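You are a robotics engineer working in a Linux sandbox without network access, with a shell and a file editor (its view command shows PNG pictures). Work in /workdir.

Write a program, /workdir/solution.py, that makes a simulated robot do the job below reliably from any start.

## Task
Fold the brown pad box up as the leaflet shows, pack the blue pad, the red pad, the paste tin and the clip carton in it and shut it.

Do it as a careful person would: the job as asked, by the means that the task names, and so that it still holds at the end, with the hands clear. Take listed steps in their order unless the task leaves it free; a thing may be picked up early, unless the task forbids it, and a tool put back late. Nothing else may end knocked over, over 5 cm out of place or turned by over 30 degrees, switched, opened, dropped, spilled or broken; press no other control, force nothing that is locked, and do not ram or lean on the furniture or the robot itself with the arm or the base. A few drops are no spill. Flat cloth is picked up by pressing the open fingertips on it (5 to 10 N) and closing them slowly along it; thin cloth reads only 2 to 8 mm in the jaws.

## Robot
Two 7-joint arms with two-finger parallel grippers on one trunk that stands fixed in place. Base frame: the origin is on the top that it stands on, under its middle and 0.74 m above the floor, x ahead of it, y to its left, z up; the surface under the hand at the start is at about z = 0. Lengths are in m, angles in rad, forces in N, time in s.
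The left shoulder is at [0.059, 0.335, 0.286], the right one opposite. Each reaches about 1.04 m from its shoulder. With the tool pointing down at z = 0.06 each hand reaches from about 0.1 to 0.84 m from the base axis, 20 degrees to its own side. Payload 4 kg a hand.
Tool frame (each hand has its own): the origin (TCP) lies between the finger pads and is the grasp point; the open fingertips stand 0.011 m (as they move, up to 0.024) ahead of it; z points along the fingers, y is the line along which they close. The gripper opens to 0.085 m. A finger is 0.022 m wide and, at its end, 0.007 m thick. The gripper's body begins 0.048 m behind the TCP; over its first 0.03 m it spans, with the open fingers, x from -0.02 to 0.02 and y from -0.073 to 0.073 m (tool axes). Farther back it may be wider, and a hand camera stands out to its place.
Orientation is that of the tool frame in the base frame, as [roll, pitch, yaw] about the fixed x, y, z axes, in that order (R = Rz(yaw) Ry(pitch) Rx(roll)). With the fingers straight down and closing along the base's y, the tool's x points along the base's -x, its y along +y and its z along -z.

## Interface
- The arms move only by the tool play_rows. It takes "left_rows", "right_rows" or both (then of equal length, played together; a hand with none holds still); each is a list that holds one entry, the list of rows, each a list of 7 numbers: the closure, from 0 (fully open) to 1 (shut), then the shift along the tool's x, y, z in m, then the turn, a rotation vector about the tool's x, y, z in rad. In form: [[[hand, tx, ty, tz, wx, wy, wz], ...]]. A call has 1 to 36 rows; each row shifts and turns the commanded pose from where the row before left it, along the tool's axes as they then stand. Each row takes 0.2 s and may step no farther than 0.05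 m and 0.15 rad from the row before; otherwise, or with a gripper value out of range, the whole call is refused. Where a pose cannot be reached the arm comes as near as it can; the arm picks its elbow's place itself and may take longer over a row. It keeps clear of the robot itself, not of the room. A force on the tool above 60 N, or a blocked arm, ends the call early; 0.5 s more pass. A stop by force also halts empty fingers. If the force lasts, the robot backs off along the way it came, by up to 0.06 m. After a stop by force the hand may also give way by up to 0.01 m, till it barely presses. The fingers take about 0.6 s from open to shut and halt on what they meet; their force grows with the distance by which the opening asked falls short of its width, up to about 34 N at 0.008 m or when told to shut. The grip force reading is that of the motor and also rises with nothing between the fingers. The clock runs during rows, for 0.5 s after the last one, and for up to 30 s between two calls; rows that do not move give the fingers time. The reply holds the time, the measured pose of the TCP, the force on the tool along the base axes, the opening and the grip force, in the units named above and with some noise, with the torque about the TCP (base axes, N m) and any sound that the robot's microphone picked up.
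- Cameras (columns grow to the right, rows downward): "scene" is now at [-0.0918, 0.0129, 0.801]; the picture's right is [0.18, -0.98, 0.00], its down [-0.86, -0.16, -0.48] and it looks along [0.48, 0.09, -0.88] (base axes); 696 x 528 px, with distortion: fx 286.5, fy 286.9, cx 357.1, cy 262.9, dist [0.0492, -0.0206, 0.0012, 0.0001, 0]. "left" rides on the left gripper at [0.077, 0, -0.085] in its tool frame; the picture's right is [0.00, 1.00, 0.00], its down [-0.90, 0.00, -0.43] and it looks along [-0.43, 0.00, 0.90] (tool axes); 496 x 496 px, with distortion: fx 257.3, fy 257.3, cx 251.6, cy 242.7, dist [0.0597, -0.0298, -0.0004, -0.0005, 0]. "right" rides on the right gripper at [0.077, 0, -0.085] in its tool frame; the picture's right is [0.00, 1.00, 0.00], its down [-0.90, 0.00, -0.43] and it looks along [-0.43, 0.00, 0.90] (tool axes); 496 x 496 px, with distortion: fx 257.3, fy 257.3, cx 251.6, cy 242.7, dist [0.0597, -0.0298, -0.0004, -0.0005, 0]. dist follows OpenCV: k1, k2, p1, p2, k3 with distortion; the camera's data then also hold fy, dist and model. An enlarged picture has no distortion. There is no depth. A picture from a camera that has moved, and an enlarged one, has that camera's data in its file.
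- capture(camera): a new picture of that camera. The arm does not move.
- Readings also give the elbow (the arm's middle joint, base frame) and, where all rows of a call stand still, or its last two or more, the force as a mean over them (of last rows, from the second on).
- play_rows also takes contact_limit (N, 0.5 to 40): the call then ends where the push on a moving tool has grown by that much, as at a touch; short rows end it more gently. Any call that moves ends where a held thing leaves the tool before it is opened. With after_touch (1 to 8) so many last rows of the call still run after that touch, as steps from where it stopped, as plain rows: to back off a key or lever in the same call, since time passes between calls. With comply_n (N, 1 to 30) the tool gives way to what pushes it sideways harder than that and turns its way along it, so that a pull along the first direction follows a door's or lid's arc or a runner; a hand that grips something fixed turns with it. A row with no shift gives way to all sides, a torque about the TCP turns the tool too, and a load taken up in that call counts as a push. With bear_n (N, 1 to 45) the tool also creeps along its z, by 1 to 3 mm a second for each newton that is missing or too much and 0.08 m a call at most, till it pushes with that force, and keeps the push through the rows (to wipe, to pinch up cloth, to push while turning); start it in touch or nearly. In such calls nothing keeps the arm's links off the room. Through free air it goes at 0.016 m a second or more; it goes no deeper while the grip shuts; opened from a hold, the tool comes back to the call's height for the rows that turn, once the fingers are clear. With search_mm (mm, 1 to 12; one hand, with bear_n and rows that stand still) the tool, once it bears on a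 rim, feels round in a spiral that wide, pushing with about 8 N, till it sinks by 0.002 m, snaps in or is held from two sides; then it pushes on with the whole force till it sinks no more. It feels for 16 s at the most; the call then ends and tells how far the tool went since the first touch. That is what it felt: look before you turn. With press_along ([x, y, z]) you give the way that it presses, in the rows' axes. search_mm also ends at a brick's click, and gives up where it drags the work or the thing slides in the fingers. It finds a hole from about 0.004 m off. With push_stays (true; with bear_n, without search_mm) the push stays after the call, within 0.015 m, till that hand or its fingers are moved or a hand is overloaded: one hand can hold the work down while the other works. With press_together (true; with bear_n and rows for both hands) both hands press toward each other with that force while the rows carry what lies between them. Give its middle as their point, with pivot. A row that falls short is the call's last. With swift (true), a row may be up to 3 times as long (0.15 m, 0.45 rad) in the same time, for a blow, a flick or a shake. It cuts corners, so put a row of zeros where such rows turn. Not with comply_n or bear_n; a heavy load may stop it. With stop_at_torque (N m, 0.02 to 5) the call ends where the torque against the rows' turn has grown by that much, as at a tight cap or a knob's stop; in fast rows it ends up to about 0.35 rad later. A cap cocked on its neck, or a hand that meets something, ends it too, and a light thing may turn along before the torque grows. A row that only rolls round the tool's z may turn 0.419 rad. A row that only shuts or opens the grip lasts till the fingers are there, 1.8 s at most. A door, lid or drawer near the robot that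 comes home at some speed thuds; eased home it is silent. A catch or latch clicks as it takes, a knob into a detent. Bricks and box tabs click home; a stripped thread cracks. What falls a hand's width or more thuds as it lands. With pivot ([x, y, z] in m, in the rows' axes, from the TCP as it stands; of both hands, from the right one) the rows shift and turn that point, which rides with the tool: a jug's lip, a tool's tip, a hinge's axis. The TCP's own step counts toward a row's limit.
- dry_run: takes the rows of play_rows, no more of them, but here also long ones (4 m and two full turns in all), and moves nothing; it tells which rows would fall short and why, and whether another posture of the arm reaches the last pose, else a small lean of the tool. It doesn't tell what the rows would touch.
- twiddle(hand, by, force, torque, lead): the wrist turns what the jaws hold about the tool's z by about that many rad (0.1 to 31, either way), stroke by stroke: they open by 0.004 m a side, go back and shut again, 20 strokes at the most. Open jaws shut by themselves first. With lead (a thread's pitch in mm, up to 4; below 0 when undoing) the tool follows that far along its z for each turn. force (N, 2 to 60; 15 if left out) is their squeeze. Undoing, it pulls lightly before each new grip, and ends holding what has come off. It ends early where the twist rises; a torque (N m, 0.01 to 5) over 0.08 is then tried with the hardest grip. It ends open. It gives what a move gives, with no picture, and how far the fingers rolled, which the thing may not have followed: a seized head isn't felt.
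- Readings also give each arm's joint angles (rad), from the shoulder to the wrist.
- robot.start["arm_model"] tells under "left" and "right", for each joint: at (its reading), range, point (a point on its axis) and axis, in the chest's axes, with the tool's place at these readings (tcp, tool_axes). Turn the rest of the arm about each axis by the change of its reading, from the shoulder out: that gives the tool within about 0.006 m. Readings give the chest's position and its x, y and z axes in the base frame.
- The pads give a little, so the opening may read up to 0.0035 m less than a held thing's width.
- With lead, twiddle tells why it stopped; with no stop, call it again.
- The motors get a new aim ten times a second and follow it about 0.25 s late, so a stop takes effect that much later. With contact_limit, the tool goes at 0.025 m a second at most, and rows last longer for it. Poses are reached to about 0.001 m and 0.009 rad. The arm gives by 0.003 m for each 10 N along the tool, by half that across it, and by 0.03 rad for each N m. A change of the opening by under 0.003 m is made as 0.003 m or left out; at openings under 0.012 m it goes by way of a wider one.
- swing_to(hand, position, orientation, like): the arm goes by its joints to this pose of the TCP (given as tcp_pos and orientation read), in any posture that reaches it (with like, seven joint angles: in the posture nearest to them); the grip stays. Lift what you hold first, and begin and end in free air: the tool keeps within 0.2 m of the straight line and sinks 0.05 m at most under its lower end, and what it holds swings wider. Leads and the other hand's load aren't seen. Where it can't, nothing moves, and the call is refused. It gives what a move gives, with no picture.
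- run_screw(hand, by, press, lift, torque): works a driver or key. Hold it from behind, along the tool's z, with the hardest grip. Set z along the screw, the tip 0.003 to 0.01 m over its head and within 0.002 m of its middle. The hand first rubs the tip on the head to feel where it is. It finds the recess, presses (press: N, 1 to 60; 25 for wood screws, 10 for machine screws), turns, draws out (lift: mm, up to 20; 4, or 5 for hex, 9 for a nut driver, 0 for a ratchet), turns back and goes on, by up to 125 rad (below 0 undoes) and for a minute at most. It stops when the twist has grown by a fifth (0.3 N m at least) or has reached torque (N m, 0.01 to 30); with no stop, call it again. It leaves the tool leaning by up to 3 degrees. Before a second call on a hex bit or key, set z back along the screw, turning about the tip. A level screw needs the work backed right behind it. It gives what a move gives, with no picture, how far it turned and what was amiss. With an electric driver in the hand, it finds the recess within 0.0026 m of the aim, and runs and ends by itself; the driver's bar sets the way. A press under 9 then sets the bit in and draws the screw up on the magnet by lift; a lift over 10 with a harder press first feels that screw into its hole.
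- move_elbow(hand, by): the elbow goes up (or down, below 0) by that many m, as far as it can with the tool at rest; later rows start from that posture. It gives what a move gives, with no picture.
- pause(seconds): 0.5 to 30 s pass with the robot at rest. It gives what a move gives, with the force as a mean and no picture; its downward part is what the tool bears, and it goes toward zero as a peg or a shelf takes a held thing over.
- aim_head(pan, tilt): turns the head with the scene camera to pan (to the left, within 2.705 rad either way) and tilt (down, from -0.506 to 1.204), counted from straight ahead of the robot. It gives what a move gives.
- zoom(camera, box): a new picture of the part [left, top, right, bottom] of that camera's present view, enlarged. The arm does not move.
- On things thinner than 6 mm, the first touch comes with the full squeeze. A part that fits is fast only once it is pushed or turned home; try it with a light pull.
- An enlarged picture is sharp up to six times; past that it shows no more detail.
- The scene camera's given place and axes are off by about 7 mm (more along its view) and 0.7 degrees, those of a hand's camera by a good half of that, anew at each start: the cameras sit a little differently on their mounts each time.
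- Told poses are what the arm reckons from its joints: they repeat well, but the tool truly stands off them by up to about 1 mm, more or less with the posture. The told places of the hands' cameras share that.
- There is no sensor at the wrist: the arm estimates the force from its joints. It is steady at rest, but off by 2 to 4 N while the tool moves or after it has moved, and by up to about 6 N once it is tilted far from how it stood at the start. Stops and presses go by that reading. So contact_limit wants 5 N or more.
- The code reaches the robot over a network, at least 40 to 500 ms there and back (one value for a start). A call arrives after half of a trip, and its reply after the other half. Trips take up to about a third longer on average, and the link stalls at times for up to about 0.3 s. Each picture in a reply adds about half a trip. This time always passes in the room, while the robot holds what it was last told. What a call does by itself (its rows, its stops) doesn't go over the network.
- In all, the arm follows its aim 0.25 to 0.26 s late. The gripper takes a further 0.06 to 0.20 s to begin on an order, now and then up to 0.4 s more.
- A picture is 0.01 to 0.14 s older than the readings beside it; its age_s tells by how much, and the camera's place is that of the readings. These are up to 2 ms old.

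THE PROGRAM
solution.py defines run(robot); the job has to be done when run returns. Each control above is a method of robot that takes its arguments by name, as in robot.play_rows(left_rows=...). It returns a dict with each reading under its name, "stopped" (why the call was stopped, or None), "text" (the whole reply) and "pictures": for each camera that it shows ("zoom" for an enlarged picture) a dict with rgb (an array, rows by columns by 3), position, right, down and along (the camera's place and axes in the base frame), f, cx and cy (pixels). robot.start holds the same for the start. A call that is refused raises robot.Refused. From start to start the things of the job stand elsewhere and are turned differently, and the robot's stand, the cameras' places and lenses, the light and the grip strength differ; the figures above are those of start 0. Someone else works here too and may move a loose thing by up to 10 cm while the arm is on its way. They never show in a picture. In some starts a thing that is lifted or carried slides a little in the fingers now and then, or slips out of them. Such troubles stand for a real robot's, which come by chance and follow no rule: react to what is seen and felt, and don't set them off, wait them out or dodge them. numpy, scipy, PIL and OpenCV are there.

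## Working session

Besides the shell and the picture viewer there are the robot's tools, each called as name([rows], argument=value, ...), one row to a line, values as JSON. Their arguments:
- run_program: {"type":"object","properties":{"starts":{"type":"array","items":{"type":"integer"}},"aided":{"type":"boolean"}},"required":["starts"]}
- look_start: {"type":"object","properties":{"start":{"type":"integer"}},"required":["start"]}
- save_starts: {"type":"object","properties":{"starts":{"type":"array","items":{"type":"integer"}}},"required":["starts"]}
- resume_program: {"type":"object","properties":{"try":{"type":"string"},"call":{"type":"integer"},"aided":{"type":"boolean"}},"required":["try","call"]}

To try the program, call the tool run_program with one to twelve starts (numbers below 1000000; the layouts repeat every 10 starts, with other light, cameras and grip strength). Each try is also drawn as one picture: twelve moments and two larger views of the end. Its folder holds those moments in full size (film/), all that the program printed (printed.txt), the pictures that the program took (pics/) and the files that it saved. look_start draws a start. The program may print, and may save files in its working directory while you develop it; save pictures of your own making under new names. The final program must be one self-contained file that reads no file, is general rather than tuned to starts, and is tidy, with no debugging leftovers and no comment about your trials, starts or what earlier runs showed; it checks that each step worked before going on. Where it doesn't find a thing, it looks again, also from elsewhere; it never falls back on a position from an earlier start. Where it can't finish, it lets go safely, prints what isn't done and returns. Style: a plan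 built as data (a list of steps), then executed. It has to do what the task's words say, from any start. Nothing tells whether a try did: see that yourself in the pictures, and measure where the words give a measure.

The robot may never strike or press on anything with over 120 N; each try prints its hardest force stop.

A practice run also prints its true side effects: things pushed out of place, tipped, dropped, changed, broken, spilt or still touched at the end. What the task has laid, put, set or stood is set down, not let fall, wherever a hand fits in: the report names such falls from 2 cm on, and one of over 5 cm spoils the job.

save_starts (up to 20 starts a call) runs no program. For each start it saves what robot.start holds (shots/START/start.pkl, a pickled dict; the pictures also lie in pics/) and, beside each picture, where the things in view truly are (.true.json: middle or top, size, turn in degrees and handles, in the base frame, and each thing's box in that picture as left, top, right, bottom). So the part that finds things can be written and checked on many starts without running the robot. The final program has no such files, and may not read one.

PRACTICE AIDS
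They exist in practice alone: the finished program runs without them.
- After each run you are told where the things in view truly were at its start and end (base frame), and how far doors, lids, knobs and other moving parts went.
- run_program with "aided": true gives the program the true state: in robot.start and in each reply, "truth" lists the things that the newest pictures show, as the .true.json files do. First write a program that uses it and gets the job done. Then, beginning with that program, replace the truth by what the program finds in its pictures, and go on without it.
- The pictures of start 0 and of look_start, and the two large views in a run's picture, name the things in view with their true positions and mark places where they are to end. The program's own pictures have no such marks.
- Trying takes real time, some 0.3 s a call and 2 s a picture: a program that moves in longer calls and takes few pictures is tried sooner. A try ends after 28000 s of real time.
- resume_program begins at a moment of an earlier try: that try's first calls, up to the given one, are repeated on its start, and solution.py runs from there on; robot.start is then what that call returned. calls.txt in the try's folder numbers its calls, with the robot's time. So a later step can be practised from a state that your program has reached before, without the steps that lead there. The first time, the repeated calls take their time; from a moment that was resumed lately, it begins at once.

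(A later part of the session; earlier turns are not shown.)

```bash
cd /workdir; sed -n 1,420p src/d_strokes.py
```

```text
# ---------------------------------------------------------------- strokes of the fingers
# Poses are worked out in the box's own frame; a Hand goes through them at the place where the box lies.

ORIGIN = Box((0, 0, 0))
STIFFNESS = np.array([1500.0, 2600.0])  # of the arm at the fingertip, level and upright, N/m
SIDEWAYS = (0, 15, -15, 28, -28, 40, -40)


def grid(vs, us):
    return list(itertools.product(vs, us))


BASE_SPOTS = grid((-0.04, 0, 0.035), (-0.07, -0.035, 0, 0.035, 0.07))
REAR_SPOTS = grid((-0.045, -0.02), (-0.085, -0.06, -0.03, 0, 0.03, 0.06, 0.085))
MIDDLE_SPOTS = grid((-0.02, 0.005, 0.025), (-0.085, -0.055, -0.025, 0.025, 0.055, 0.085))
LID_SPOTS = grid((-0.145, -0.18), (-0.09, -0.06, -0.02, 0.02, 0.06, 0.09))
TUCK_SPOTS = grid((-0.16, -0.175), (-0.08, -0.04, 0, 0.04, 0.08))
FRONT_PARTS = ("front", "rim", "inner")
LID_PARTS = ("back", "lid", "tuck", "left wing", "right wing")


def half_span(axes, way):
    """How far the tip of the shut fingers extends from its middle along a direction."""
    return FINGER_HALF_WIDTH * abs(axes[:, 0] @ way) + FINGER_THICKNESS * abs(axes[:, 1] @ way)


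def stylus(point, axes, *normals):
    """Shut fingers whose tip rests against the planes through a point that have these normals."""
    middle = point + sum(normal * half_span(axes, normal) for normal in normals)
    return Pose(middle - axes[:, 2] * SHUT_REACH, axes, 0.0)


def edge_on(point, axes, toward, normal):
    """Shut fingers that touch a face at a point, with that edge of their tip that lies toward a direction."""
    across = unit(toward - axes[:, 2] * (toward @ axes[:, 2]))
    middle = -across * half_span(axes, across)
    middle = middle + normal * (half_span(axes, normal) - middle @ normal)
    return Pose(point + middle - axes[:, 2] * SHUT_REACH, axes, 0.0)


def free_leans(leans, count=8, cameras=4):
    """(penalty, orientation) for fingers that may lean and face any way."""
    for lean in leans:
        for toward in np.arange(count if lean else 1) * 2 * np.pi / count:
            for camera in np.arange(cameras) * 2 * np.pi / cameras:
                yield (lean / 40) ** 2, leaning(level(toward), lean, level(toward + camera))


def square_leans(out, sideways, outward, cameras=(0, 1, 2, 3)):
    """(penalty, orientation) for fingers that keep one face square to a level direction."""
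    for side, radial, camera in itertools.product(sideways, outward, cameras):
        axes = turn(out, rad(side)) @ leaning(out, radial, turn(UP, camera * np.pi / 2) @ out)
        yield (side / 40) ** 2 + (radial / 20) ** 2, axes


class Hand:
    """One hand at work on the box in a chosen way, with poses and forces in the box's own frame."""

    def __init__(self, job, way):
        self.job, self.rig, self.name = job, job.rig, way.hand
        self.axes, self.place, self.keys = way.option.axes, way.option.place, way.option.keys

    def world(self, poses):
        rotation, shift = self.job.box.frame()
        return [Pose(rotation @ pose.at + shift, rotation @ pose.axes, pose.opening) for pose in poses]

    def move(self, *poses, **options):
        ended = self.rig.move(self.name, *self.world(poses), **options)
        show(self.rig, self.name, sys._getframe(1).f_code.co_name[:4] + str(sys._getframe(1).f_lineno))  #D
        if not ended:
            raise Stuck(f"the {self.name} hand was stopped")

    def shift(self, by, **options):
        self.rig.shift(self.name, self.job.box.way(*by), **options)

    def withdraw(self, by):
        self.rig.shift(self.name, -by * self.rig.aim[self.name].axes[:, 2])

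    def grip(self, opening):
        self.rig.grip(self.name, opening)

    def bear(self, push, idle=None):
        self.rig.bear(self.name, push, idle)

    def force(self):
        return self.rig.force(self.name) @ self.job.box.frame()[0]

    def lag(self):
        return self.rig.lag(self.name) @ self.job.box.frame()[0]

    def opening(self):
        return self.rig.measured(self.name).opening


class Stroke:
    """Something that one hand does to the box while the other holds it."""

    moving = ()                      # the panels that it moves
    stages = ()                      # the folds at each key pose
    result = {}                      # the folds that it leaves
    locks = {}                       # those of them that can no longer give
    spots = BASE_SPOTS               # where the other hand may hold the box down
    meetings = ((slice(None), -1),)  # key poses of the two hands that occur together
    hover = HOVER
    hold = 35                        # the push of the hand that holds, N
    fair = 1.3                       # what it costs where there is plenty of room

    def perform(self, hand, helper):
        place = hand.job.box.place
        self.settle(helper)
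        hand.job.glance(cameras=("scene", hand.name))
        if apart(hand.job.box.place, place) > 0.015:
            raise Stuck("the box has moved")
        self.work(hand, helper)

    def work(self, hand, helper):
        raise NotImplementedError

    def let_go(self, hand):
        """Free the hand that works, after a stroke that went wrong."""

    def outcomes(self):
        """Guesses at the folds that it may leave."""
        return [{}, self.result]

    def done(self, folds):
        return all(folds[name] > angle - 15 for name, angle in self.result.items())

    def rehearsal(self, *hands):
        """The key poses of each hand, side by side as they occur."""
        beats = [(k, theirs) for mine, theirs in self.meetings for k in np.atleast_1d(np.arange(len(hands[0].keys))[mine])]
        return {hand.name: hand.world([hand.keys[k] for k in keys]) for hand, keys in zip(hands, zip(*beats))}

    def settle(self, helper):
        """The other hand takes hold."""
        spot = helper.keys[1]
        helper.move(*[spot._replace(at=spot.at + UP * height) for height in (0.012, 0.002)])
        helper.bear(self.hold)

    def choices(self):
        """(penalty, orientation, place) for each way of doing it."""
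        raise NotImplementedError

    def keys(self, axes, place):
        """The poses that stand for the whole stroke."""
        raise NotImplementedError

    def twist(self, place, spots):
        """A penalty for each spot, by how readily the box would turn when held there."""
        return norm(spots, axis=1) * 3

    def helper(self, box):
        return Hold(self.spots, self.swept(box))

    def swept(self, box):
        return np.vstack([box.folded(stage).standing() for stage in ({}, *self.stages)])

    def obstacles(self, box):
        return [(box.standing(), 0)] + [(box.folded(stage).standing(self.moving), FINGERTIPS) for stage in self.stages]

    def menus(self, box):
        """The options of each hand that takes part, in the box's own frame."""
        box = box.moved(ORIGIN.place)
        helper, own = self.helper(box), self.menu(box)
        return [own] if helper is None else [own, own if helper is self else helper.menu(box)]

    def menu(self, box):
        options = []
        for penalty, axes, place in self.choices():
            keys = self.keys(axes, place)
            options.append(Option(penalty, [hovering(keys[0], self.hover)] + keys, axes, place))
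        return make_menu(options, self.obstacles(box))


class Hold(Stroke):
    """Shut fingers that press the box on the bench."""

    def __init__(self, spots, around):
        self.spots, self.around = spots, around

    def choices(self):
        return [(penalty, axes, spot) for penalty, axes in free_leans((0, 15, 28, 40)) for spot in self.spots]

    def keys(self, axes, place):
        return [stylus(np.array([*place, CARD]), axes, UP)]

    def obstacles(self, box):
        return [(box.standing(), 0), (self.around, 0)]


class Crease(Stroke):
    """Take a flat flap up by its edge and fold it past upright, so that it keeps a set."""

    outside, hold = 0.009, 40

    def __init__(self, flap, places, over, rest, spots=BASE_SPOTS, carried=(), press=0, edge=13):
        self.flap, self.places, self.over, self.spots, self.press, self.edge = flap, places, over, spots, press, edge
        self.moving = (flap, *carried)
        self.hinge, self.out = (np.array([*pair, 0.0]) for pair in PANELS[flap][1:3])
        self.length = max((ORIGIN.spread(name, PANELS[name].outline) - self.hinge) @ self.out
                          for name in self.moving[:1 + (flap == "rim")][-1:]).max()
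        self.stages = [{}, {flap: 60}, {flap: over}]
        self.result = {flap: rest}

    def choices(self):
        return [(penalty + 0.3 * (camera % 2), axes, place) for camera in range(4) for place in self.places
                for penalty, axes in square_leans(self.out, SIDEWAYS, (0, -10), [camera])]

    def twist(self, place, spots):
        return (((spots - self.hinge[:2]) @ np.cross(UP, self.out)[:2] - place) / 0.055) ** 2

    def outcomes(self):
        """The ears on a side may have been bent back."""
        ears = {name: -28 for name in self.moving if "ear" in name}
        return super().outcomes() + [{**self.result, **ears}] * bool(ears)

    def tip(self, axes, place, s, z):
        """The tip s out from the hinge and z over the bench."""
        return stylus(self.hinge + np.cross(UP, self.out) * place + self.out * s + UP * z, axes, self.out, UP)

    @staticmethod
    def under(radius, degrees):
        """(s, z) of a point on the flap's outer face."""
        c, s = np.cos(rad(degrees)), np.sin(rad(degrees))
        return radius * c + CARD / 2 * s, CARD / 2 + radius * s - CARD / 2 * c

    def lifting(self, push, degrees):
        """Where to send the tip so that it pushes along the flap and carries its edge by friction."""
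        c, s = np.cos(rad(degrees)), np.sin(rad(degrees))
        along = push * np.interp(degrees, (35, 60), (1, 0.6))
        across = 0.35 * self.edge * np.interp(degrees, (0, 12, 35, 60), (0.2, 1, 1, 0.7))
        return self.under(self.length, degrees) + (along * np.array([-c, -s]) + across * np.array([-s, c])) / STIFFNESS

    def tipping(self):
        angles = np.linspace(80, self.over, 9)
        return [self.under(self.length * np.interp(a, (110, 140), (0.6, 0.9)), a) for a in angles]

    def keys(self, axes, place):
        spots = [(self.length + self.outside, 0), self.under(0.7 * self.length, 60), self.tipping()[-1]]
        return [self.tip(axes, place, *spot) for spot in spots]

    def follow(self, hand, spots, beyond):
        hand.move(*[self.tip(hand.axes, hand.place, s + beyond, z) for s, z in spots])

    def lift(self, hand, push):
        """Carry the edge up by friction. Tells how far beyond its expected place the edge lies, or None if it slipped."""
        outside, pushing = self.length + self.outside, self.length - push / STIFFNESS[0]
        self.follow(hand, [(outside, 0.014), (outside, 0.003), (outside - 0.002, -0.003), (self.length, -0.003),
                           (pushing, -0.003), (pushing, -0.003)], 0)
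        beyond = hand.lag() @ self.out - push / STIFFNESS[0]
        for angles in ((2, 2), (3, 3), (9, 15), (21, 27, 33)):
            self.follow(hand, [self.lifting(push, a) for a in angles], beyond)
            felt = hand.force() @ (self.out * np.cos(rad(angles[-1])) + UP * np.sin(rad(angles[-1])))
            if felt < 0.3 * push:
                return None
            s, z = self.lifting(push, angles[-1]) + [beyond + hand.lag() @ self.out, hand.lag()[2]]
            beyond -= np.clip((push - felt) / 1800, -0.002, 0.004)
        self.follow(hand, [self.lifting(push, a) for a in (40, 47, 54, 60)], beyond)
        return float(np.clip(s - np.sqrt(max(self.length ** 2 - z ** 2, 0)), -0.003, 0.003))

    def loosen(self, hand):
        for push in self.edge * np.array([1, 1.25, 1.5]):
            beyond = self.lift(hand, push)
            if beyond is not None:
                return beyond
            hand.shift(UP * 0.006)
        raise Stuck(f"the {self.flap} slipped off the fingertip")

    def work(self, hand, helper):
        beyond = self.loosen(hand) if hand.job.box.folds[self.flap] < 15 else 0.0
        print('   beyond', beyond)  #D
        # The flap stays a little raised, so the tip can now come under it.
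        self.follow(hand, [(self.length + 0.005, z) for z in (self.lifting(self.edge, 60)[1], 0.003)], beyond)
        idle = hand.force()[2]
        depth = self.length * np.sin(rad(22)) - 0.004
        scoop = [np.subtract(self.under(self.length - 0.003, a), (0, depth)) for a in range(22, 60, 7)]
        self.follow(hand, scoop + self.tipping(), beyond)
        if self.press:
            hand.bear(self.press, idle)
        self.follow(hand, self.tipping()[::-2] + [(0.03, 0.7 * self.length)], beyond)


class Ear(Stroke):
    """Sweep an ear round its hinge, well past square."""

    back, hold = -58, 28

    def __init__(self, ear, over):
        self.ear, self.over, self.panel = ear, over, PANELS[ear]
        self.length = np.ptp(self.panel.outline, axis=0)[0]
        self.moving = (ear,)
        self.stages = [{}, {ear: 10}, {ear: 80}, {ear: over}]
        self.result = {ear: 0.6 * (over - 27)}

    def turned(self, degrees):
        return ORIGIN.folded({self.panel.parent: 88, self.ear: degrees})

    def choices(self):
        """Fingers that lean over the ear would press it down on the bench."""
        normals = np.array([self.turned(degrees).way(0, 0, -1, self.ear) for degrees in (0, 35, 80, 115)])
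        leans = [(max((normals @ axes[:, 2]).max(), 0), penalty, axes) for penalty, axes in free_leans((0, 10, 22, 34))]
        return [(penalty + 5 * over, axes, None) for over, penalty, axes in leans if over < 0.19]

    def against(self, axes, degrees, off=0.0):
        """The tip low on the ear and far from its hinge, where the push does not bend the side over."""
        box, (v, u) = self.turned(degrees), self.panel.hinge
        radius = np.interp(degrees, (60, 110), (self.length - 0.01, 0.036))
        spot = box.at(v + radius * np.sign(v), 0.127 * np.sign(u), 0, self.ear)
        normal, down = box.way(0, 0, -1, self.ear), axes[:, 2]
        return stylus(spot + normal * (0.03 * max(normal @ down, 0) / -down[2] + off), axes, normal, UP)

    def keys(self, axes, place):
        return [self.against(axes, self.back, 0.004)] + [self.against(axes, a) for a in (10, 80, self.over)]

    def work(self, hand, helper):
        hand.move(hand.keys[1])
        hand.move(*[self.against(hand.axes, a) for a in np.linspace(-45, self.over, 15)], contact_limit=20)
        hand.move(*[self.against(hand.axes, a) for a in np.linspace(self.over, 75, 5)[1:]], self.against(hand.axes, 70, 0.004))


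class Raise(Stroke):
    """Pinch a standing flap and draw the wall that carries it up by it."""

    over, opening, aside = 100, 0.045, 0.0

    def __init__(self):
        self.stages = [self.folds(a) for a in (0, self.over / 2, self.over)]

    def keys(self, axes, place):
        return [self.closing(axes, place, 1)] + [self.pinching(axes, place, a) for a in (self.over / 2, self.over)]

    def closing(self, axes, place, share):
        """The jaws astride the flap, which at first may lean aside."""
        pose = self.pinching(axes, place, 0, share * self.opening)
        return pose._replace(at=pose.at + AHEAD * share * self.aside)

    def pinching(self, axes, place, angle, opening=0.0):
        start, now = (ORIGIN.folded(self.folds(a)) for a in (0, angle))
        axes = now.frame(self.carrier)[0] @ start.frame(self.carrier)[0].T @ axes
        return Pose(now.at(*self.spot(place), self.carrier) - axes[:, 2] * SHUT_REACH, axes, opening)

    def work(self, hand, helper):
        hand.move(hand.keys[1], step=0.025)
        hand.move(*[self.closing(hand.axes, hand.place, share) for share in (0.75, 0.5, 0.3, 0.1, 0, 0, 0)])
        hand.move(*[self.pinching(hand.axes, hand.place, a) for a in np.linspace(0, self.over, 13)])
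        hand.move(*[self.pinching(hand.axes, hand.place, a) for a in np.linspace(0.9, 0.6, 4) * self.over])
        self.let_go(hand)

    def let_go(self, hand):
        hand.grip(0.04)
        hand.withdraw(0.04)


class RaiseFront(Raise):
    moving, spots, carrier, opening, aside = FRONT_PARTS, MIDDLE_SPOTS, "inner", 0.056, 0.015
    result = {"front": 45, "rim": 50}

    def choices(self):
        return [(penalty, axes, place) for place in (0, 0.03, -0.03, 0.06, -0.06)
                for penalty, axes in square_leans(AHEAD, SIDEWAYS[:5], (0,), (1, 3))]

    def twist(self, place, spots):
        return ((spots[:, 1] - place) / 0.12) ** 2 + (0.064 - spots[:, 0]) * 8

    def folds(self, angle):
        return {"front": angle, "rim": 90 - 0.85 * angle}

    def spot(self, place):
        return 0.137, place, CARD / 2


class RaiseBack(Raise):
    moving, carrier, fair, over = LID_PARTS, "lid", 2.0, 76
    result = {"back": 25, "lid": 0}

    def choices(self):
        return [((lean + 28) ** 2 / 900 + (8 - tilt) / 20, turn(AHEAD, rad(tilt * side)) @ axes, side)
                for side in (1, -1) for tilt in (8, 0) for lean in (-55, -45, -35, -25, -15, -5)
                for _, axes in square_leans(LEFT, (lean,), (0,), (1, 3))]

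    def twist(self, place, spots):
        return ((spots[:, 1] - 0.05 * place) / 0.12) ** 2 + (spots[:, 0] + 0.064) * 8

    def folds(self, angle):
        return {"back": angle, "lid": -0.2 * angle}

    def spot(self, place):
        return -0.175, place * 0.1123, 0.019


class Pinch(Stroke):
    """One finger holds the front wall up while the other brings the inner wall down and its tabs home."""

    moving, spots = FRONT_PARTS, REAR_SPOTS
    hold = 38
    result = locks = {**dict.fromkeys(("front", "left side", "right side", "left front ear", "right front ear"), 89.5),
                      "rim": 81, "inner": 98}
    stages = [{}, {"front": 90}, {"front": 90, "rim": 100}, result]
    # (v, z) of the outer fingertip, outward lean, opening
    path = [(0.118, 0.022, 36, 0.085), (0.085, 0.03, 36, 0.085), (0.064, 0.037, 36, 0.085), (0.064, 0.037, 36, 0.043),
            (0.064, 0.034, 22, 0.038), (0.064, 0.028, 7, 0.033), (0.064, 0.018, 0, 0.029), (0.0645, 0.0045, 0, 0.029)]

    def choices(self):
        return [(penalty + abs(place), axes, place) for place in (0, 0.03, -0.03)
                for penalty, axes in square_leans(AHEAD, SIDEWAYS[:5], (0,), (1, 3))]

    def twist(self, place, spots):
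        return ((spots[:, 1] - place) / (0.06 - spots[:, 0])) ** 2

    @staticmethod
    def astride(axes, place, v, z, lean, opening):
        axes = turn(LEFT, rad(lean)) @ axes
        front = axes[:, 1] * np.sign(axes[0, 1])
        tip = np.array([v, place, z + FINGER_HALF_WIDTH * abs(axes[2, 0])])
        return Pose(tip - front * opening / 2 - axes[:, 2] * reach(opening), axes, opening)

    def keys(self, axes, place):
        return [self.astride(axes, place, *self.path[k]) for k in (0, 2, 5, 7)]

    def work(self, hand, helper):
```

```bash
cd /workdir; sed -n 420,820p src/d_strokes.py
```

```text
    def work(self, hand, helper):
        def astride(*spot):
            return self.astride(hand.axes, hand.place, *spot)

        hand.move(hand.keys[1])
        for a, b in zip(self.path, self.path[1:]):
            hand.move(*[astride(*spot) for spot in np.linspace(a, b, 7)[1:]])
        hand.move(*[astride(0.0655, 0.005, 0, opening) for opening in (0.026, 0.023, 0.02)])
        # The tabs rub hard on the base, so the arm helps the jaws by pulling away from the hand that holds.
        home = astride(0.0655, 0.005, 0, 0.01)._replace(opening=0)
        away = unit([0.06 - helper.place[0], hand.place - helper.place[1], 0])
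        for pull in (0, 0.008, 0.016, 0.023, 0.029, 0.035):
            hand.move(*[home._replace(at=home.at + away * pull)] * 3, step=0.005)
            if hand.opening() < 0.012 or hand.force() @ away < -36:
                break
        hand.move(home, step=0.005)
        hand.grip(0.035 if hand.opening() < 0.012 else FULL_OPENING)

    def let_go(self, hand):
        hand.grip(FULL_OPENING)

    def done(self, folds):
        return folds["front"] > 80 and folds["rim"] + folds["inner"] > 160


class Close(Stroke):
    """Shut fingers push the lid up and over from behind, back the rear wall, and at last press the lid home."""

    moving, hover = LID_PARTS, 0.17
    ajar, start = 62, 20
    stages = [{}, {"back": 90}, {"back": 90, "lid": ajar}, {"back": 90, "lid": 80}, {"back": 90, "lid": 90}]
    result = {"back": 88, "lid": 92, "tuck": 87}
    meetings = ((slice(0, 4), 1), (3, 2), (4, 2), (4, 3), (5, 3))

    def choices(self):
        return [(penalty + 4 * abs(place), axes, place) for place in (0, 0.025, -0.025)
                for penalty, axes in square_leans(-AHEAD, SIDEWAYS[:5], (0, 10), (0, 2))]

    def helper(self, box):
        return Tuck()

    def twist(self, place, spots):
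        return 20 * np.abs(spots - place)

    def done(self, folds):
        return folds["back"] > 80 and folds["lid"] > 85 and min(folds["left wing"], folds["right wing"]) > 60

    @staticmethod
    def behind(axes, place, angle, off=0.0):
        """The tip behind the lid, which stands at that angle from flat."""
        box = ORIGIN.folded({"back": min(angle, 90), "lid": max(angle - 90, 0)})
        if angle < 90:
            return stylus(box.at(-0.2255, place, 0, "lid") - UP * 0.014 - AHEAD * off, axes, -AHEAD, UP)
        spot = box.at(np.interp(angle, (90, 110, 150), (-0.21, -0.205, -0.165)), place, -off, "lid")
        return edge_on(spot, axes, AHEAD, box.way(0, 0, -1, "lid"))

    @staticmethod
    def backing(axes, place, z, off=0.0):
        return stylus(np.array([-0.0655 - off, place, z]), axes, -AHEAD, UP)

    @staticmethod
    def pressing(axes, place, z):
        return stylus(np.array([-0.01, place, z]), axes, UP)

    def keys(self, axes, place):
        return ([self.behind(axes, place, *a) for a in ((self.start, 0.032), (90,), (90 + self.ajar,))]
                + [self.backing(axes, place, 0.028), self.pressing(axes, place, 0.056)])

    def settle(self, helper):
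        near = Tuck.stopping(helper.axes, helper.place, 0.01)
        helper.move(hovering(near), near, helper.keys[1])

    def work(self, hand, helper):
        rear, front = (hand.axes, hand.place), (helper.axes, helper.place)
        hand.move(hand.keys[1], *[self.behind(*rear, a) for a in np.linspace(self.start, 120, 16)])
        out = Tuck.stopping(*front, 0.06)
        helper.move(out)
        hand.move(*[self.behind(*rear, a) for a in np.linspace(120, 90 + self.ajar, 10)])
        hand.job.glance([{}, {"back": 90, "lid": self.ajar}], least=0.45)
        if hand.job.box.folds["back"] < 75:
            raise Stuck("the lid did not come up")
        tuck = hand.job.box.folds["tuck"]
        over = Tuck.on_tuck(*front, self.ajar, tuck, 0.012)
        helper.move(out._replace(at=np.append(out.at[:2], over.at[2])), over,
                    Tuck.on_tuck(*front, self.ajar + 2, tuck + 10), step=0.015)
        hand.move(self.behind(*rear, 90 + self.ajar, 0.008), self.backing(*rear, 0.08, 0.015),
                  self.backing(*rear, 0.028, 0.015), step=0.02)
        hand.move(self.backing(*rear, 0.028, -0.003), step=0.005)
        for spot in Tuck.path:
            helper.move(Tuck.on_tuck(*front, *spot), step=0.004)
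        helper.shift(AHEAD * 0.001)
        hand.move(self.backing(*rear, 0.028, 0.006), self.backing(*rear, 0.075, 0.006),
                  self.pressing(*rear, 0.075), self.pressing(*rear, 0.056))
        helper.shift((0.03, 0, 0.005))
        hand.move(self.pressing(*rear, 0.043), step=0.002)
        hand.move(self.pressing(*rear, 0.055), step=0.003)


class Tuck(Stroke):
    """Shut fingers keep the tray from sliding, then fold the tuck in behind the front wall."""

    moving = LID_PARTS + FRONT_PARTS
    stages = [{}, {"back": 90, "lid": Close.ajar}, {"back": 90, "lid": 80}]
    # (lid, tuck, how far the tip is sent into the card)
    path = [(64, 70, -0.002), (65, 85, -0.004), (66, 100, -0.006), (70, 102, -0.007), (74, 102, -0.007), (78, 100, -0.007)]

    def choices(self):
        return [(penalty / 4 + 4 * abs(place), axes, place) for place in (0, 0.025, -0.025)
                for penalty, axes in square_leans(AHEAD, SIDEWAYS[:3], (30,), (1, 3))]

    @staticmethod
    def stopping(axes, place, off=0.0):
        return edge_on(np.array([0.0655 + off, place, 0.025]), axes, -AHEAD, AHEAD)

    @staticmethod
    def on_tuck(axes, place, lid, tuck, off=0.0):
        box = ORIGIN.folded({"back": 90, "lid": lid, "tuck": tuck})
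        return edge_on(box.at(-0.2425, place, -off, "tuck"), axes, -AHEAD, box.way(0, 0, -1, "tuck"))

    def keys(self, axes, place):
        return [self.stopping(axes, place), self.on_tuck(axes, place, Close.ajar, 45), self.on_tuck(axes, place, 78, 100)]



# ---------------------------------------------------------------- sliding the box and carrying things

def detour(start, via, goal, room, scale, count):
    """A short path of even steps, near a first guess, along which room(points) stays above zero as far as it can."""
    random = np.random.default_rng(0)
    blend = np.maximum(1 - np.abs(np.linspace(0, 4, 25)[:, None] - np.arange(5)), 0)
    corners = np.array([start, (start + via) / 2, via, (via + goal) / 2, goal])
    for scatter in np.geomspace(0.07, 0.004, 40):
        trials = corners + blend[::6, 1:4] @ random.normal(0, scatter, (50, 3, len(start))) / scale
        trials[0] = corners
        paths = blend @ trials
        steps = norm(np.diff(paths, axis=1) * scale, axis=-1)
        costs = np.sqrt(24 * (steps ** 2).sum(1)) + 20 * (np.maximum(-room(paths)[:, 1:], 0) * (0.02 + steps) * 12).sum(1)
        corners = trials[costs.argmin()]
    along = np.append(0, np.cumsum(steps[costs.argmin()]))
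    even = np.linspace(0, along[-1], count + 1)
    return np.column_stack([np.interp(even, along, column) for column in paths[costs.argmin()].T]), costs.min()


class Slide(Stroke):
    """Both hands press on the flat blank and take it through some places."""

    hold, tolerance = 10, 0.025
    spots = (grid((0.135, 0.085, 0.0, -0.085, -0.14, -0.2), (-0.09, 0, 0.09))
             + grid((0.085, 0, -0.085), (-0.138, 0.138)) + grid((-0.24,), (-0.07, 0, 0.07)))

    def __init__(self, box, places):
        self.steps = [Box([*box.local(Box(place).at(0, 0))[:2], place[2] - box.place[2]]) for place in places]
        self.meetings = [(k, k) for k in range(len(places) + 1)]

    def choices(self):
        return [(penalty, axes, spot) for penalty, axes in free_leans((0, 25), 6) for spot in self.spots]

    def keys(self, axes, place):
        return [stylus(step.at(*place, CARD), axes, UP) for step in self.steps]

    def twist(self, place, spots):
        return (0.22 / np.maximum(norm(spots - place, axis=1), 0.01)) ** 3

    def helper(self, box):
        return self

    def perform(self, hand, helper):
        rig, paths = hand.rig, {}
        for one in (hand, helper):
            self.settle(one)
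            depth = rig.aim[one.name].at[2] - one.keys[1].at[2]
            paths[one.name] = [pose._replace(at=pose.at + UP * depth) for pose in one.world(one.keys[1:])]
        count = int(max(norm(b.at - a.at) for path in paths.values() for a, b in zip(path, path[1:])) / 0.012) + 1
        ended = rig.play({name: [a._replace(at=at) for a, b in zip(path, path[1:]) for at in np.linspace(a.at, b.at, count + 1)[1:]]
                          for name, path in paths.items()}, contact_limit=22)
        for one in (hand, helper): show(rig, one.name, 'drag')  #D
        if not ended:
            raise Stuck("a fingertip caught on the bench")


class Tow(Slide):
    """One hand pinches a side that stands, and takes the box through some places."""

    tolerance = 0.008

    def __init__(self, box, places):
        super().__init__(box, places)
        self.sides = [side for side, name in ((1, "left side"), (-1, "right side")) if box.folds[name] > 60]

    def choices(self):
        return [(penalty, axes, (v, side * 0.119, 0.03)) for side in self.sides for v in (0, 0.03, -0.03)
                for penalty, axes in square_leans(LEFT, SIDEWAYS, (0,), (1, 3))]

    def keys(self, axes, place):
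        turned = [step.frame()[0] @ axes for step in self.steps]
        return [Pose(step.at(*place) - axes[:, 2] * SHUT_REACH, axes, 0.03) for step, axes in zip(self.steps, turned)]

    def obstacles(self, box):
        return [(box.standing(), FINGERTIPS)] * 2

    def helper(self, box):
        return None

    def perform(self, hand):
        hand.move(hand.keys[1])
        hand.grip(0)
        hand.move(*[key._replace(opening=0) for key in hand.keys[1:]], step=0.015)
        self.let_go(hand)

    def let_go(self, hand):
        hand.grip(0.03)


TRAY = np.array([[-0.066, -0.1135], [0.053, 0.1135]])  # (v, u) of the floor on which the lid's flaps do not come down
OVER_WALL = 0.06


def footprint(name, thing):
    """Points on and in the outline of a thing's underside."""
    outline = OUTLINES[name]
    flat = fill(outline.points[outline.vertices], 0.006)
    flat = flat[outside_by(outline, flat) < 1e-4]
    return flat @ turn(UP, thing.heading)[:, :2].T + thing.at


def in_box(box, thing):
    return Thing(box.local(thing.at), thing.heading - box.place[2])


def on_bench(box, thing):
    return Thing(box.at(*thing.at), thing.heading + box.place[2])


class Pack:
    """Take a thing from above and set it down in the tray, with its length across the tray."""

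    fair, result = 2.0, {}

    def __init__(self, name, width, lengthwise, spot):
        self.name, self.width, self.lengthwise = name, width, lengthwise
        self.usual = self.spot = np.array(spot)
        self.cameras = (np.pi / 2, -np.pi / 2) if lengthwise else (0, np.pi)
        self.round = OUTLINES[name] is DISC

    def swept(self, box):
        return box.standing()

    def menus(self, box):
        return None

    @staticmethod
    def room(points, packed):
        """How far sets of points keep inside the tray's floor and from the things on it, all in the box's own frame."""
        gaps = [(points[..., :2] - TRAY[0]).min(-1), (TRAY[1] - points[..., :2]).min(-1)]
        gaps += [outside_by(OUTLINES[name], (points - thing.at) @ turn(UP, thing.heading)) for name, thing in packed.items()]
        return np.min(gaps, (0, -1))

    def done(self, thing, packed):
        return self.room(footprint(self.name, thing), packed) > -0.002

    def choose_spot(self, packed):
        """Of the spots with room for the thing and the fingers, take the one nearest to the usual."""
        closing, across = (LEFT, AHEAD) if self.lengthwise else (AHEAD, LEFT)
        fingers = [s * (self.width / 2 + 0.011) * closing + t * FINGER_HALF_WIDTH * across for s, t in grid((1, -1), (-1, 0, 1))]
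        shape = np.vstack([footprint(self.name, Thing(np.zeros(3), np.pi / 2)), fingers])
        spots = self.usual + np.array(grid(np.arange(-24, 25) * 0.003, np.arange(-48, 49) * 0.003))
        knuckles = np.column_stack([spots[:, 0], np.abs(spots[:, 1])]) + (self.width / 2 + 0.03) * closing[:2]
        spots = spots[(knuckles < TRAY[1]).all(1)]
        room = self.room(spots[:, None] @ np.eye(2, 3) + shape, packed)
        if room.max() < 0.001:
            raise Failed("there is no room for it in the tray")
        self.spot = spots[np.argmin(norm(spots - self.usual, axis=1) + 40 * np.maximum(0.004 - room, 0))]

    def holding(self, arm, at, camera, opening, most=3):
        """The grip on the thing when its underside is at a point; near the shoulder the wrist has to lean away."""
        away = (at - arm.shoulder) * [1, 1, 0]
        axes = leaning(unit(away), np.clip((0.27 - norm(away)) * 170, 0, most), level(camera))
        return Pose(at - axes[:, 2] * (reach(self.width) + 0.002), axes, opening)

    def taking(self, arm, thing, camera):
        return self.holding(arm, thing.at, camera, min(self.width + 0.018, FULL_OPENING))

    def paths(self, arms, hand, bench, thing, box):
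        """Ways for the thing's underside, on either side of the mast: low, but over the wall of the tray."""
        lid = box.standing(set(PANELS) - set(LID_PARTS))
        lid = lid[lid[:, 2] > 0.042][::2] * [1, 1, 0]
        keep_off = [(np.array(spot), distance) for spot, distance in (
            ((0.02, 0, 0), 0.135), ((-0.05, 0, 0), 0.135), (arms[hand].column[0], 0.21), (arms[OTHER[hand]].column[0], 0.16))]

        def room(points):
            points = points @ np.eye(2, 3)
            return np.min([norm(points - spot, axis=-1) - distance for spot, distance in keep_off]
                          + [bench.support(points) - 0.05, bench.apart(points) - 0.06,
                             gap(points[..., None, :], 0.0, lid, 0.07)], 0)

        start, goal = thing.at[:2], box.at(*self.spot)[:2]
        vias = [(start + goal) / 2]
        if to_segment(np.zeros(2), start, goal) < 0.16:
            vias = [side * 0.17 * unit(goal - start)[::-1] * [1, -1] for side in (1, -1)]
        for via in vias:
            points = detour(start, via, goal, room, 1.0, 12)[0] @ np.eye(2, 3)
            outside = (np.abs(box.local(points)[:, :2]) - [0.066, 0.121]).max(1)
            points[:, 2] = np.where(outside < 0.11, OVER_WALL, 0.043)
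            if gap(points * [1, 1, 0], 0.0, lid, 0.05) > 0 and bench.support(points).min() > 0.01:
                yield points

    def menu(self, arms, hand, bench, things, box):
        thing = things[self.name]
        neighbours = np.vstack([footprint(name, other) for name, other in things.items() if name != self.name]) * [1, 1, 0]
        picks = np.arange(8) * np.pi / 4 if self.round else np.add(self.cameras, thing.heading)
        arm, options = arms[hand], []
        for points in self.paths(arms, hand, bench, thing, box):
            along = np.linspace(0, 1, len(points))
            for pick, put, extra, timing in itertools.product(picks, self.cameras, (0, -1, 1), (1, 0.5, 2)):
                spin = wrap(box.place[2] + np.pi / 2 + put - pick) + 2 * np.pi * extra
                if abs(spin) < 4.5:
                    take = self.taking(arm, thing, pick)
                    fingers = hand_spheres(take.opening)[0][:2] @ take.axes.T + take.at
                    crowding = 150 * max(0.014 - gap(fingers * [1, 1, 0], 0, neighbours, 0), 0)
                    carried = [self.holding(arm, point, pick + spin * f ** timing, self.width, 3 + 40 * f * (1 - f))
                               for point, f in zip(points, along)]
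                    leave = self.holding(arm, box.at(*self.spot, CARD), pick + spin, self.width)
                    options.append(Option(crowding + 0.15 * abs(spin) + 0.2 * abs(np.log(timing)),
                                          [hovering(take, 0.12), take, *carried, leave], None, pick - thing.heading))
        if not options:
            return None
        obstacles = [(box.standing(), FINGERTIPS * (k > 1)) for k in range(len(options[0].keys))]
        return make_menu(options, obstacles)._replace(first=8)

    def camera(self, hand, thing):
        """The heading of the hand's camera for a grip on the thing, next to the one that it has."""
        now = np.arctan2(*hand.rig.aim[hand.name].axes[1::-1, 0])
        return now if self.round else now + wrap(2 * (thing.heading + self.cameras[0] - now)) / 2

    def take(self, hand, thing):
        """Feel for the surface beside the thing, centre the fingers on it and grip it."""
        rig, name, arm = hand.rig, hand.name, hand.rig.arms[hand.name]
        above = self.taking(arm, thing._replace(at=np.append(thing.at[:2], 0.036)), self.camera(hand, thing))
        rig.move(name, hovering(above, 0.08), above, step=0.02)
        rig.shift(name, -UP * 0.05, step=0.003, contact_limit=8)
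        floor = rig.measured(name).at[2] - reach(above.opening)
        print('   floor %.4f' % floor, end=' '); show(rig, name, 'touch')  #D
        floor = float(np.clip(floor, 0, None))
        if floor > 0.024:
            raise Stuck("the fingers met something on the way down")
        rig.shift(name, UP * 0.004)
        seen = hand.job.sighting(self.name, [hand.job.eyes.view(name)], np.append(thing.at[:2], floor), 0.02, CLOSE_UP)
        if seen is None:
            raise Stuck(f"the {self.name} is not between the fingers")
        rig.move(name, self.taking(arm, seen, self.camera(hand, thing)), step=0.004)
        hand.grip(0)
        show(rig, name, 'grip')  #D
        if abs(hand.opening() - self.width) > 0.012:
            raise Stuck(f"the fingers did not get hold of the {self.name}")

    def carry(self, hand, *poses, **options):
        """Tells whether the hand went all the way; the thing is looked for under the hand if it has slipped out."""
        rig = hand.rig
        ended = rig.move(hand.name, *[pose._replace(opening=0) for pose in poses], carrying=True, **options)
        hand.job.things[self.name] = self.underside(hand)
        if hand.opening() < self.width - 0.012 or "held thing" in (rig.reading["stopped"] or ""):
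            raise Stuck(f"the {self.name} slipped out of the fingers")
        return ended

    def underside(self, hand):
        """Where the thing is if it sits in the middle of the grip."""
        pose = hand.rig.measured(hand.name)
        return Thing(pose.at + pose.axes[:, 2] * (reach(self.width) + 0.002), np.arctan2(*pose.axes[1::-1, 0]) - self.cameras[0])

    def put(self, hand, limit):
        """See how the thing sits in the fingers, and lower it till it rests on its spot."""
        job, leave = hand.job, hand.keys[-1]
        job.glance(cameras=("scene", hand.name))
        meant = self.underside(hand)
        seen = job.sighting(self.name, job.views[-1:], meant.at, 0.025, CLOSE_UP) or meant
        camera = np.arctan2(*leave.axes[1::-1, 0])
        camera += wrap(2 * (job.box.place[2] + np.pi / 2 + self.cameras[0] - camera)) / 2
        print('   in hand', (seen.at - meant.at) @ hand.rig.aim[hand.name].axes * 1e3)  #D
        above, below = (self.holding(hand.rig.arms[hand.name], job.box.at(*self.spot, z) + meant.at - seen.at, camera, 0)
                        for z in (OVER_WALL, -0.001))
        self.carry(hand, above, step=0.01)
        self.carry(hand, below, step=0.003, contact_limit=limit)
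        show(hand.rig, hand.name, 'down %.4f' % self.underside(hand).at[2])  #D
        if self.underside(hand).at[2] < CARD + 0.013:
            return True
        self.carry(hand, above, step=0.01)
        return False

    def perform(self, hand, thing):
        self.take(hand, thing)
        if not (self.carry(hand, *hand.keys[2:-1], step=0.02) and any(self.put(hand, limit) for limit in (8, 11, 14))):
            raise Stuck(f"the {self.name} met something on its way")
        hand.grip(self.width + 0.008)

    def let_go(self, hand):
        """Set down whatever is still between the fingers."""
        if hand.rig.aim[hand.name].opening == 0 and hand.opening() > 0.012:
            hand.rig.shift(hand.name, -UP * max(self.underside(hand).at[2], 0.002), step=0.003, contact_limit=8, carrying=True)
            hand.grip(min(hand.opening() + 0.008, FULL_OPENING))
```

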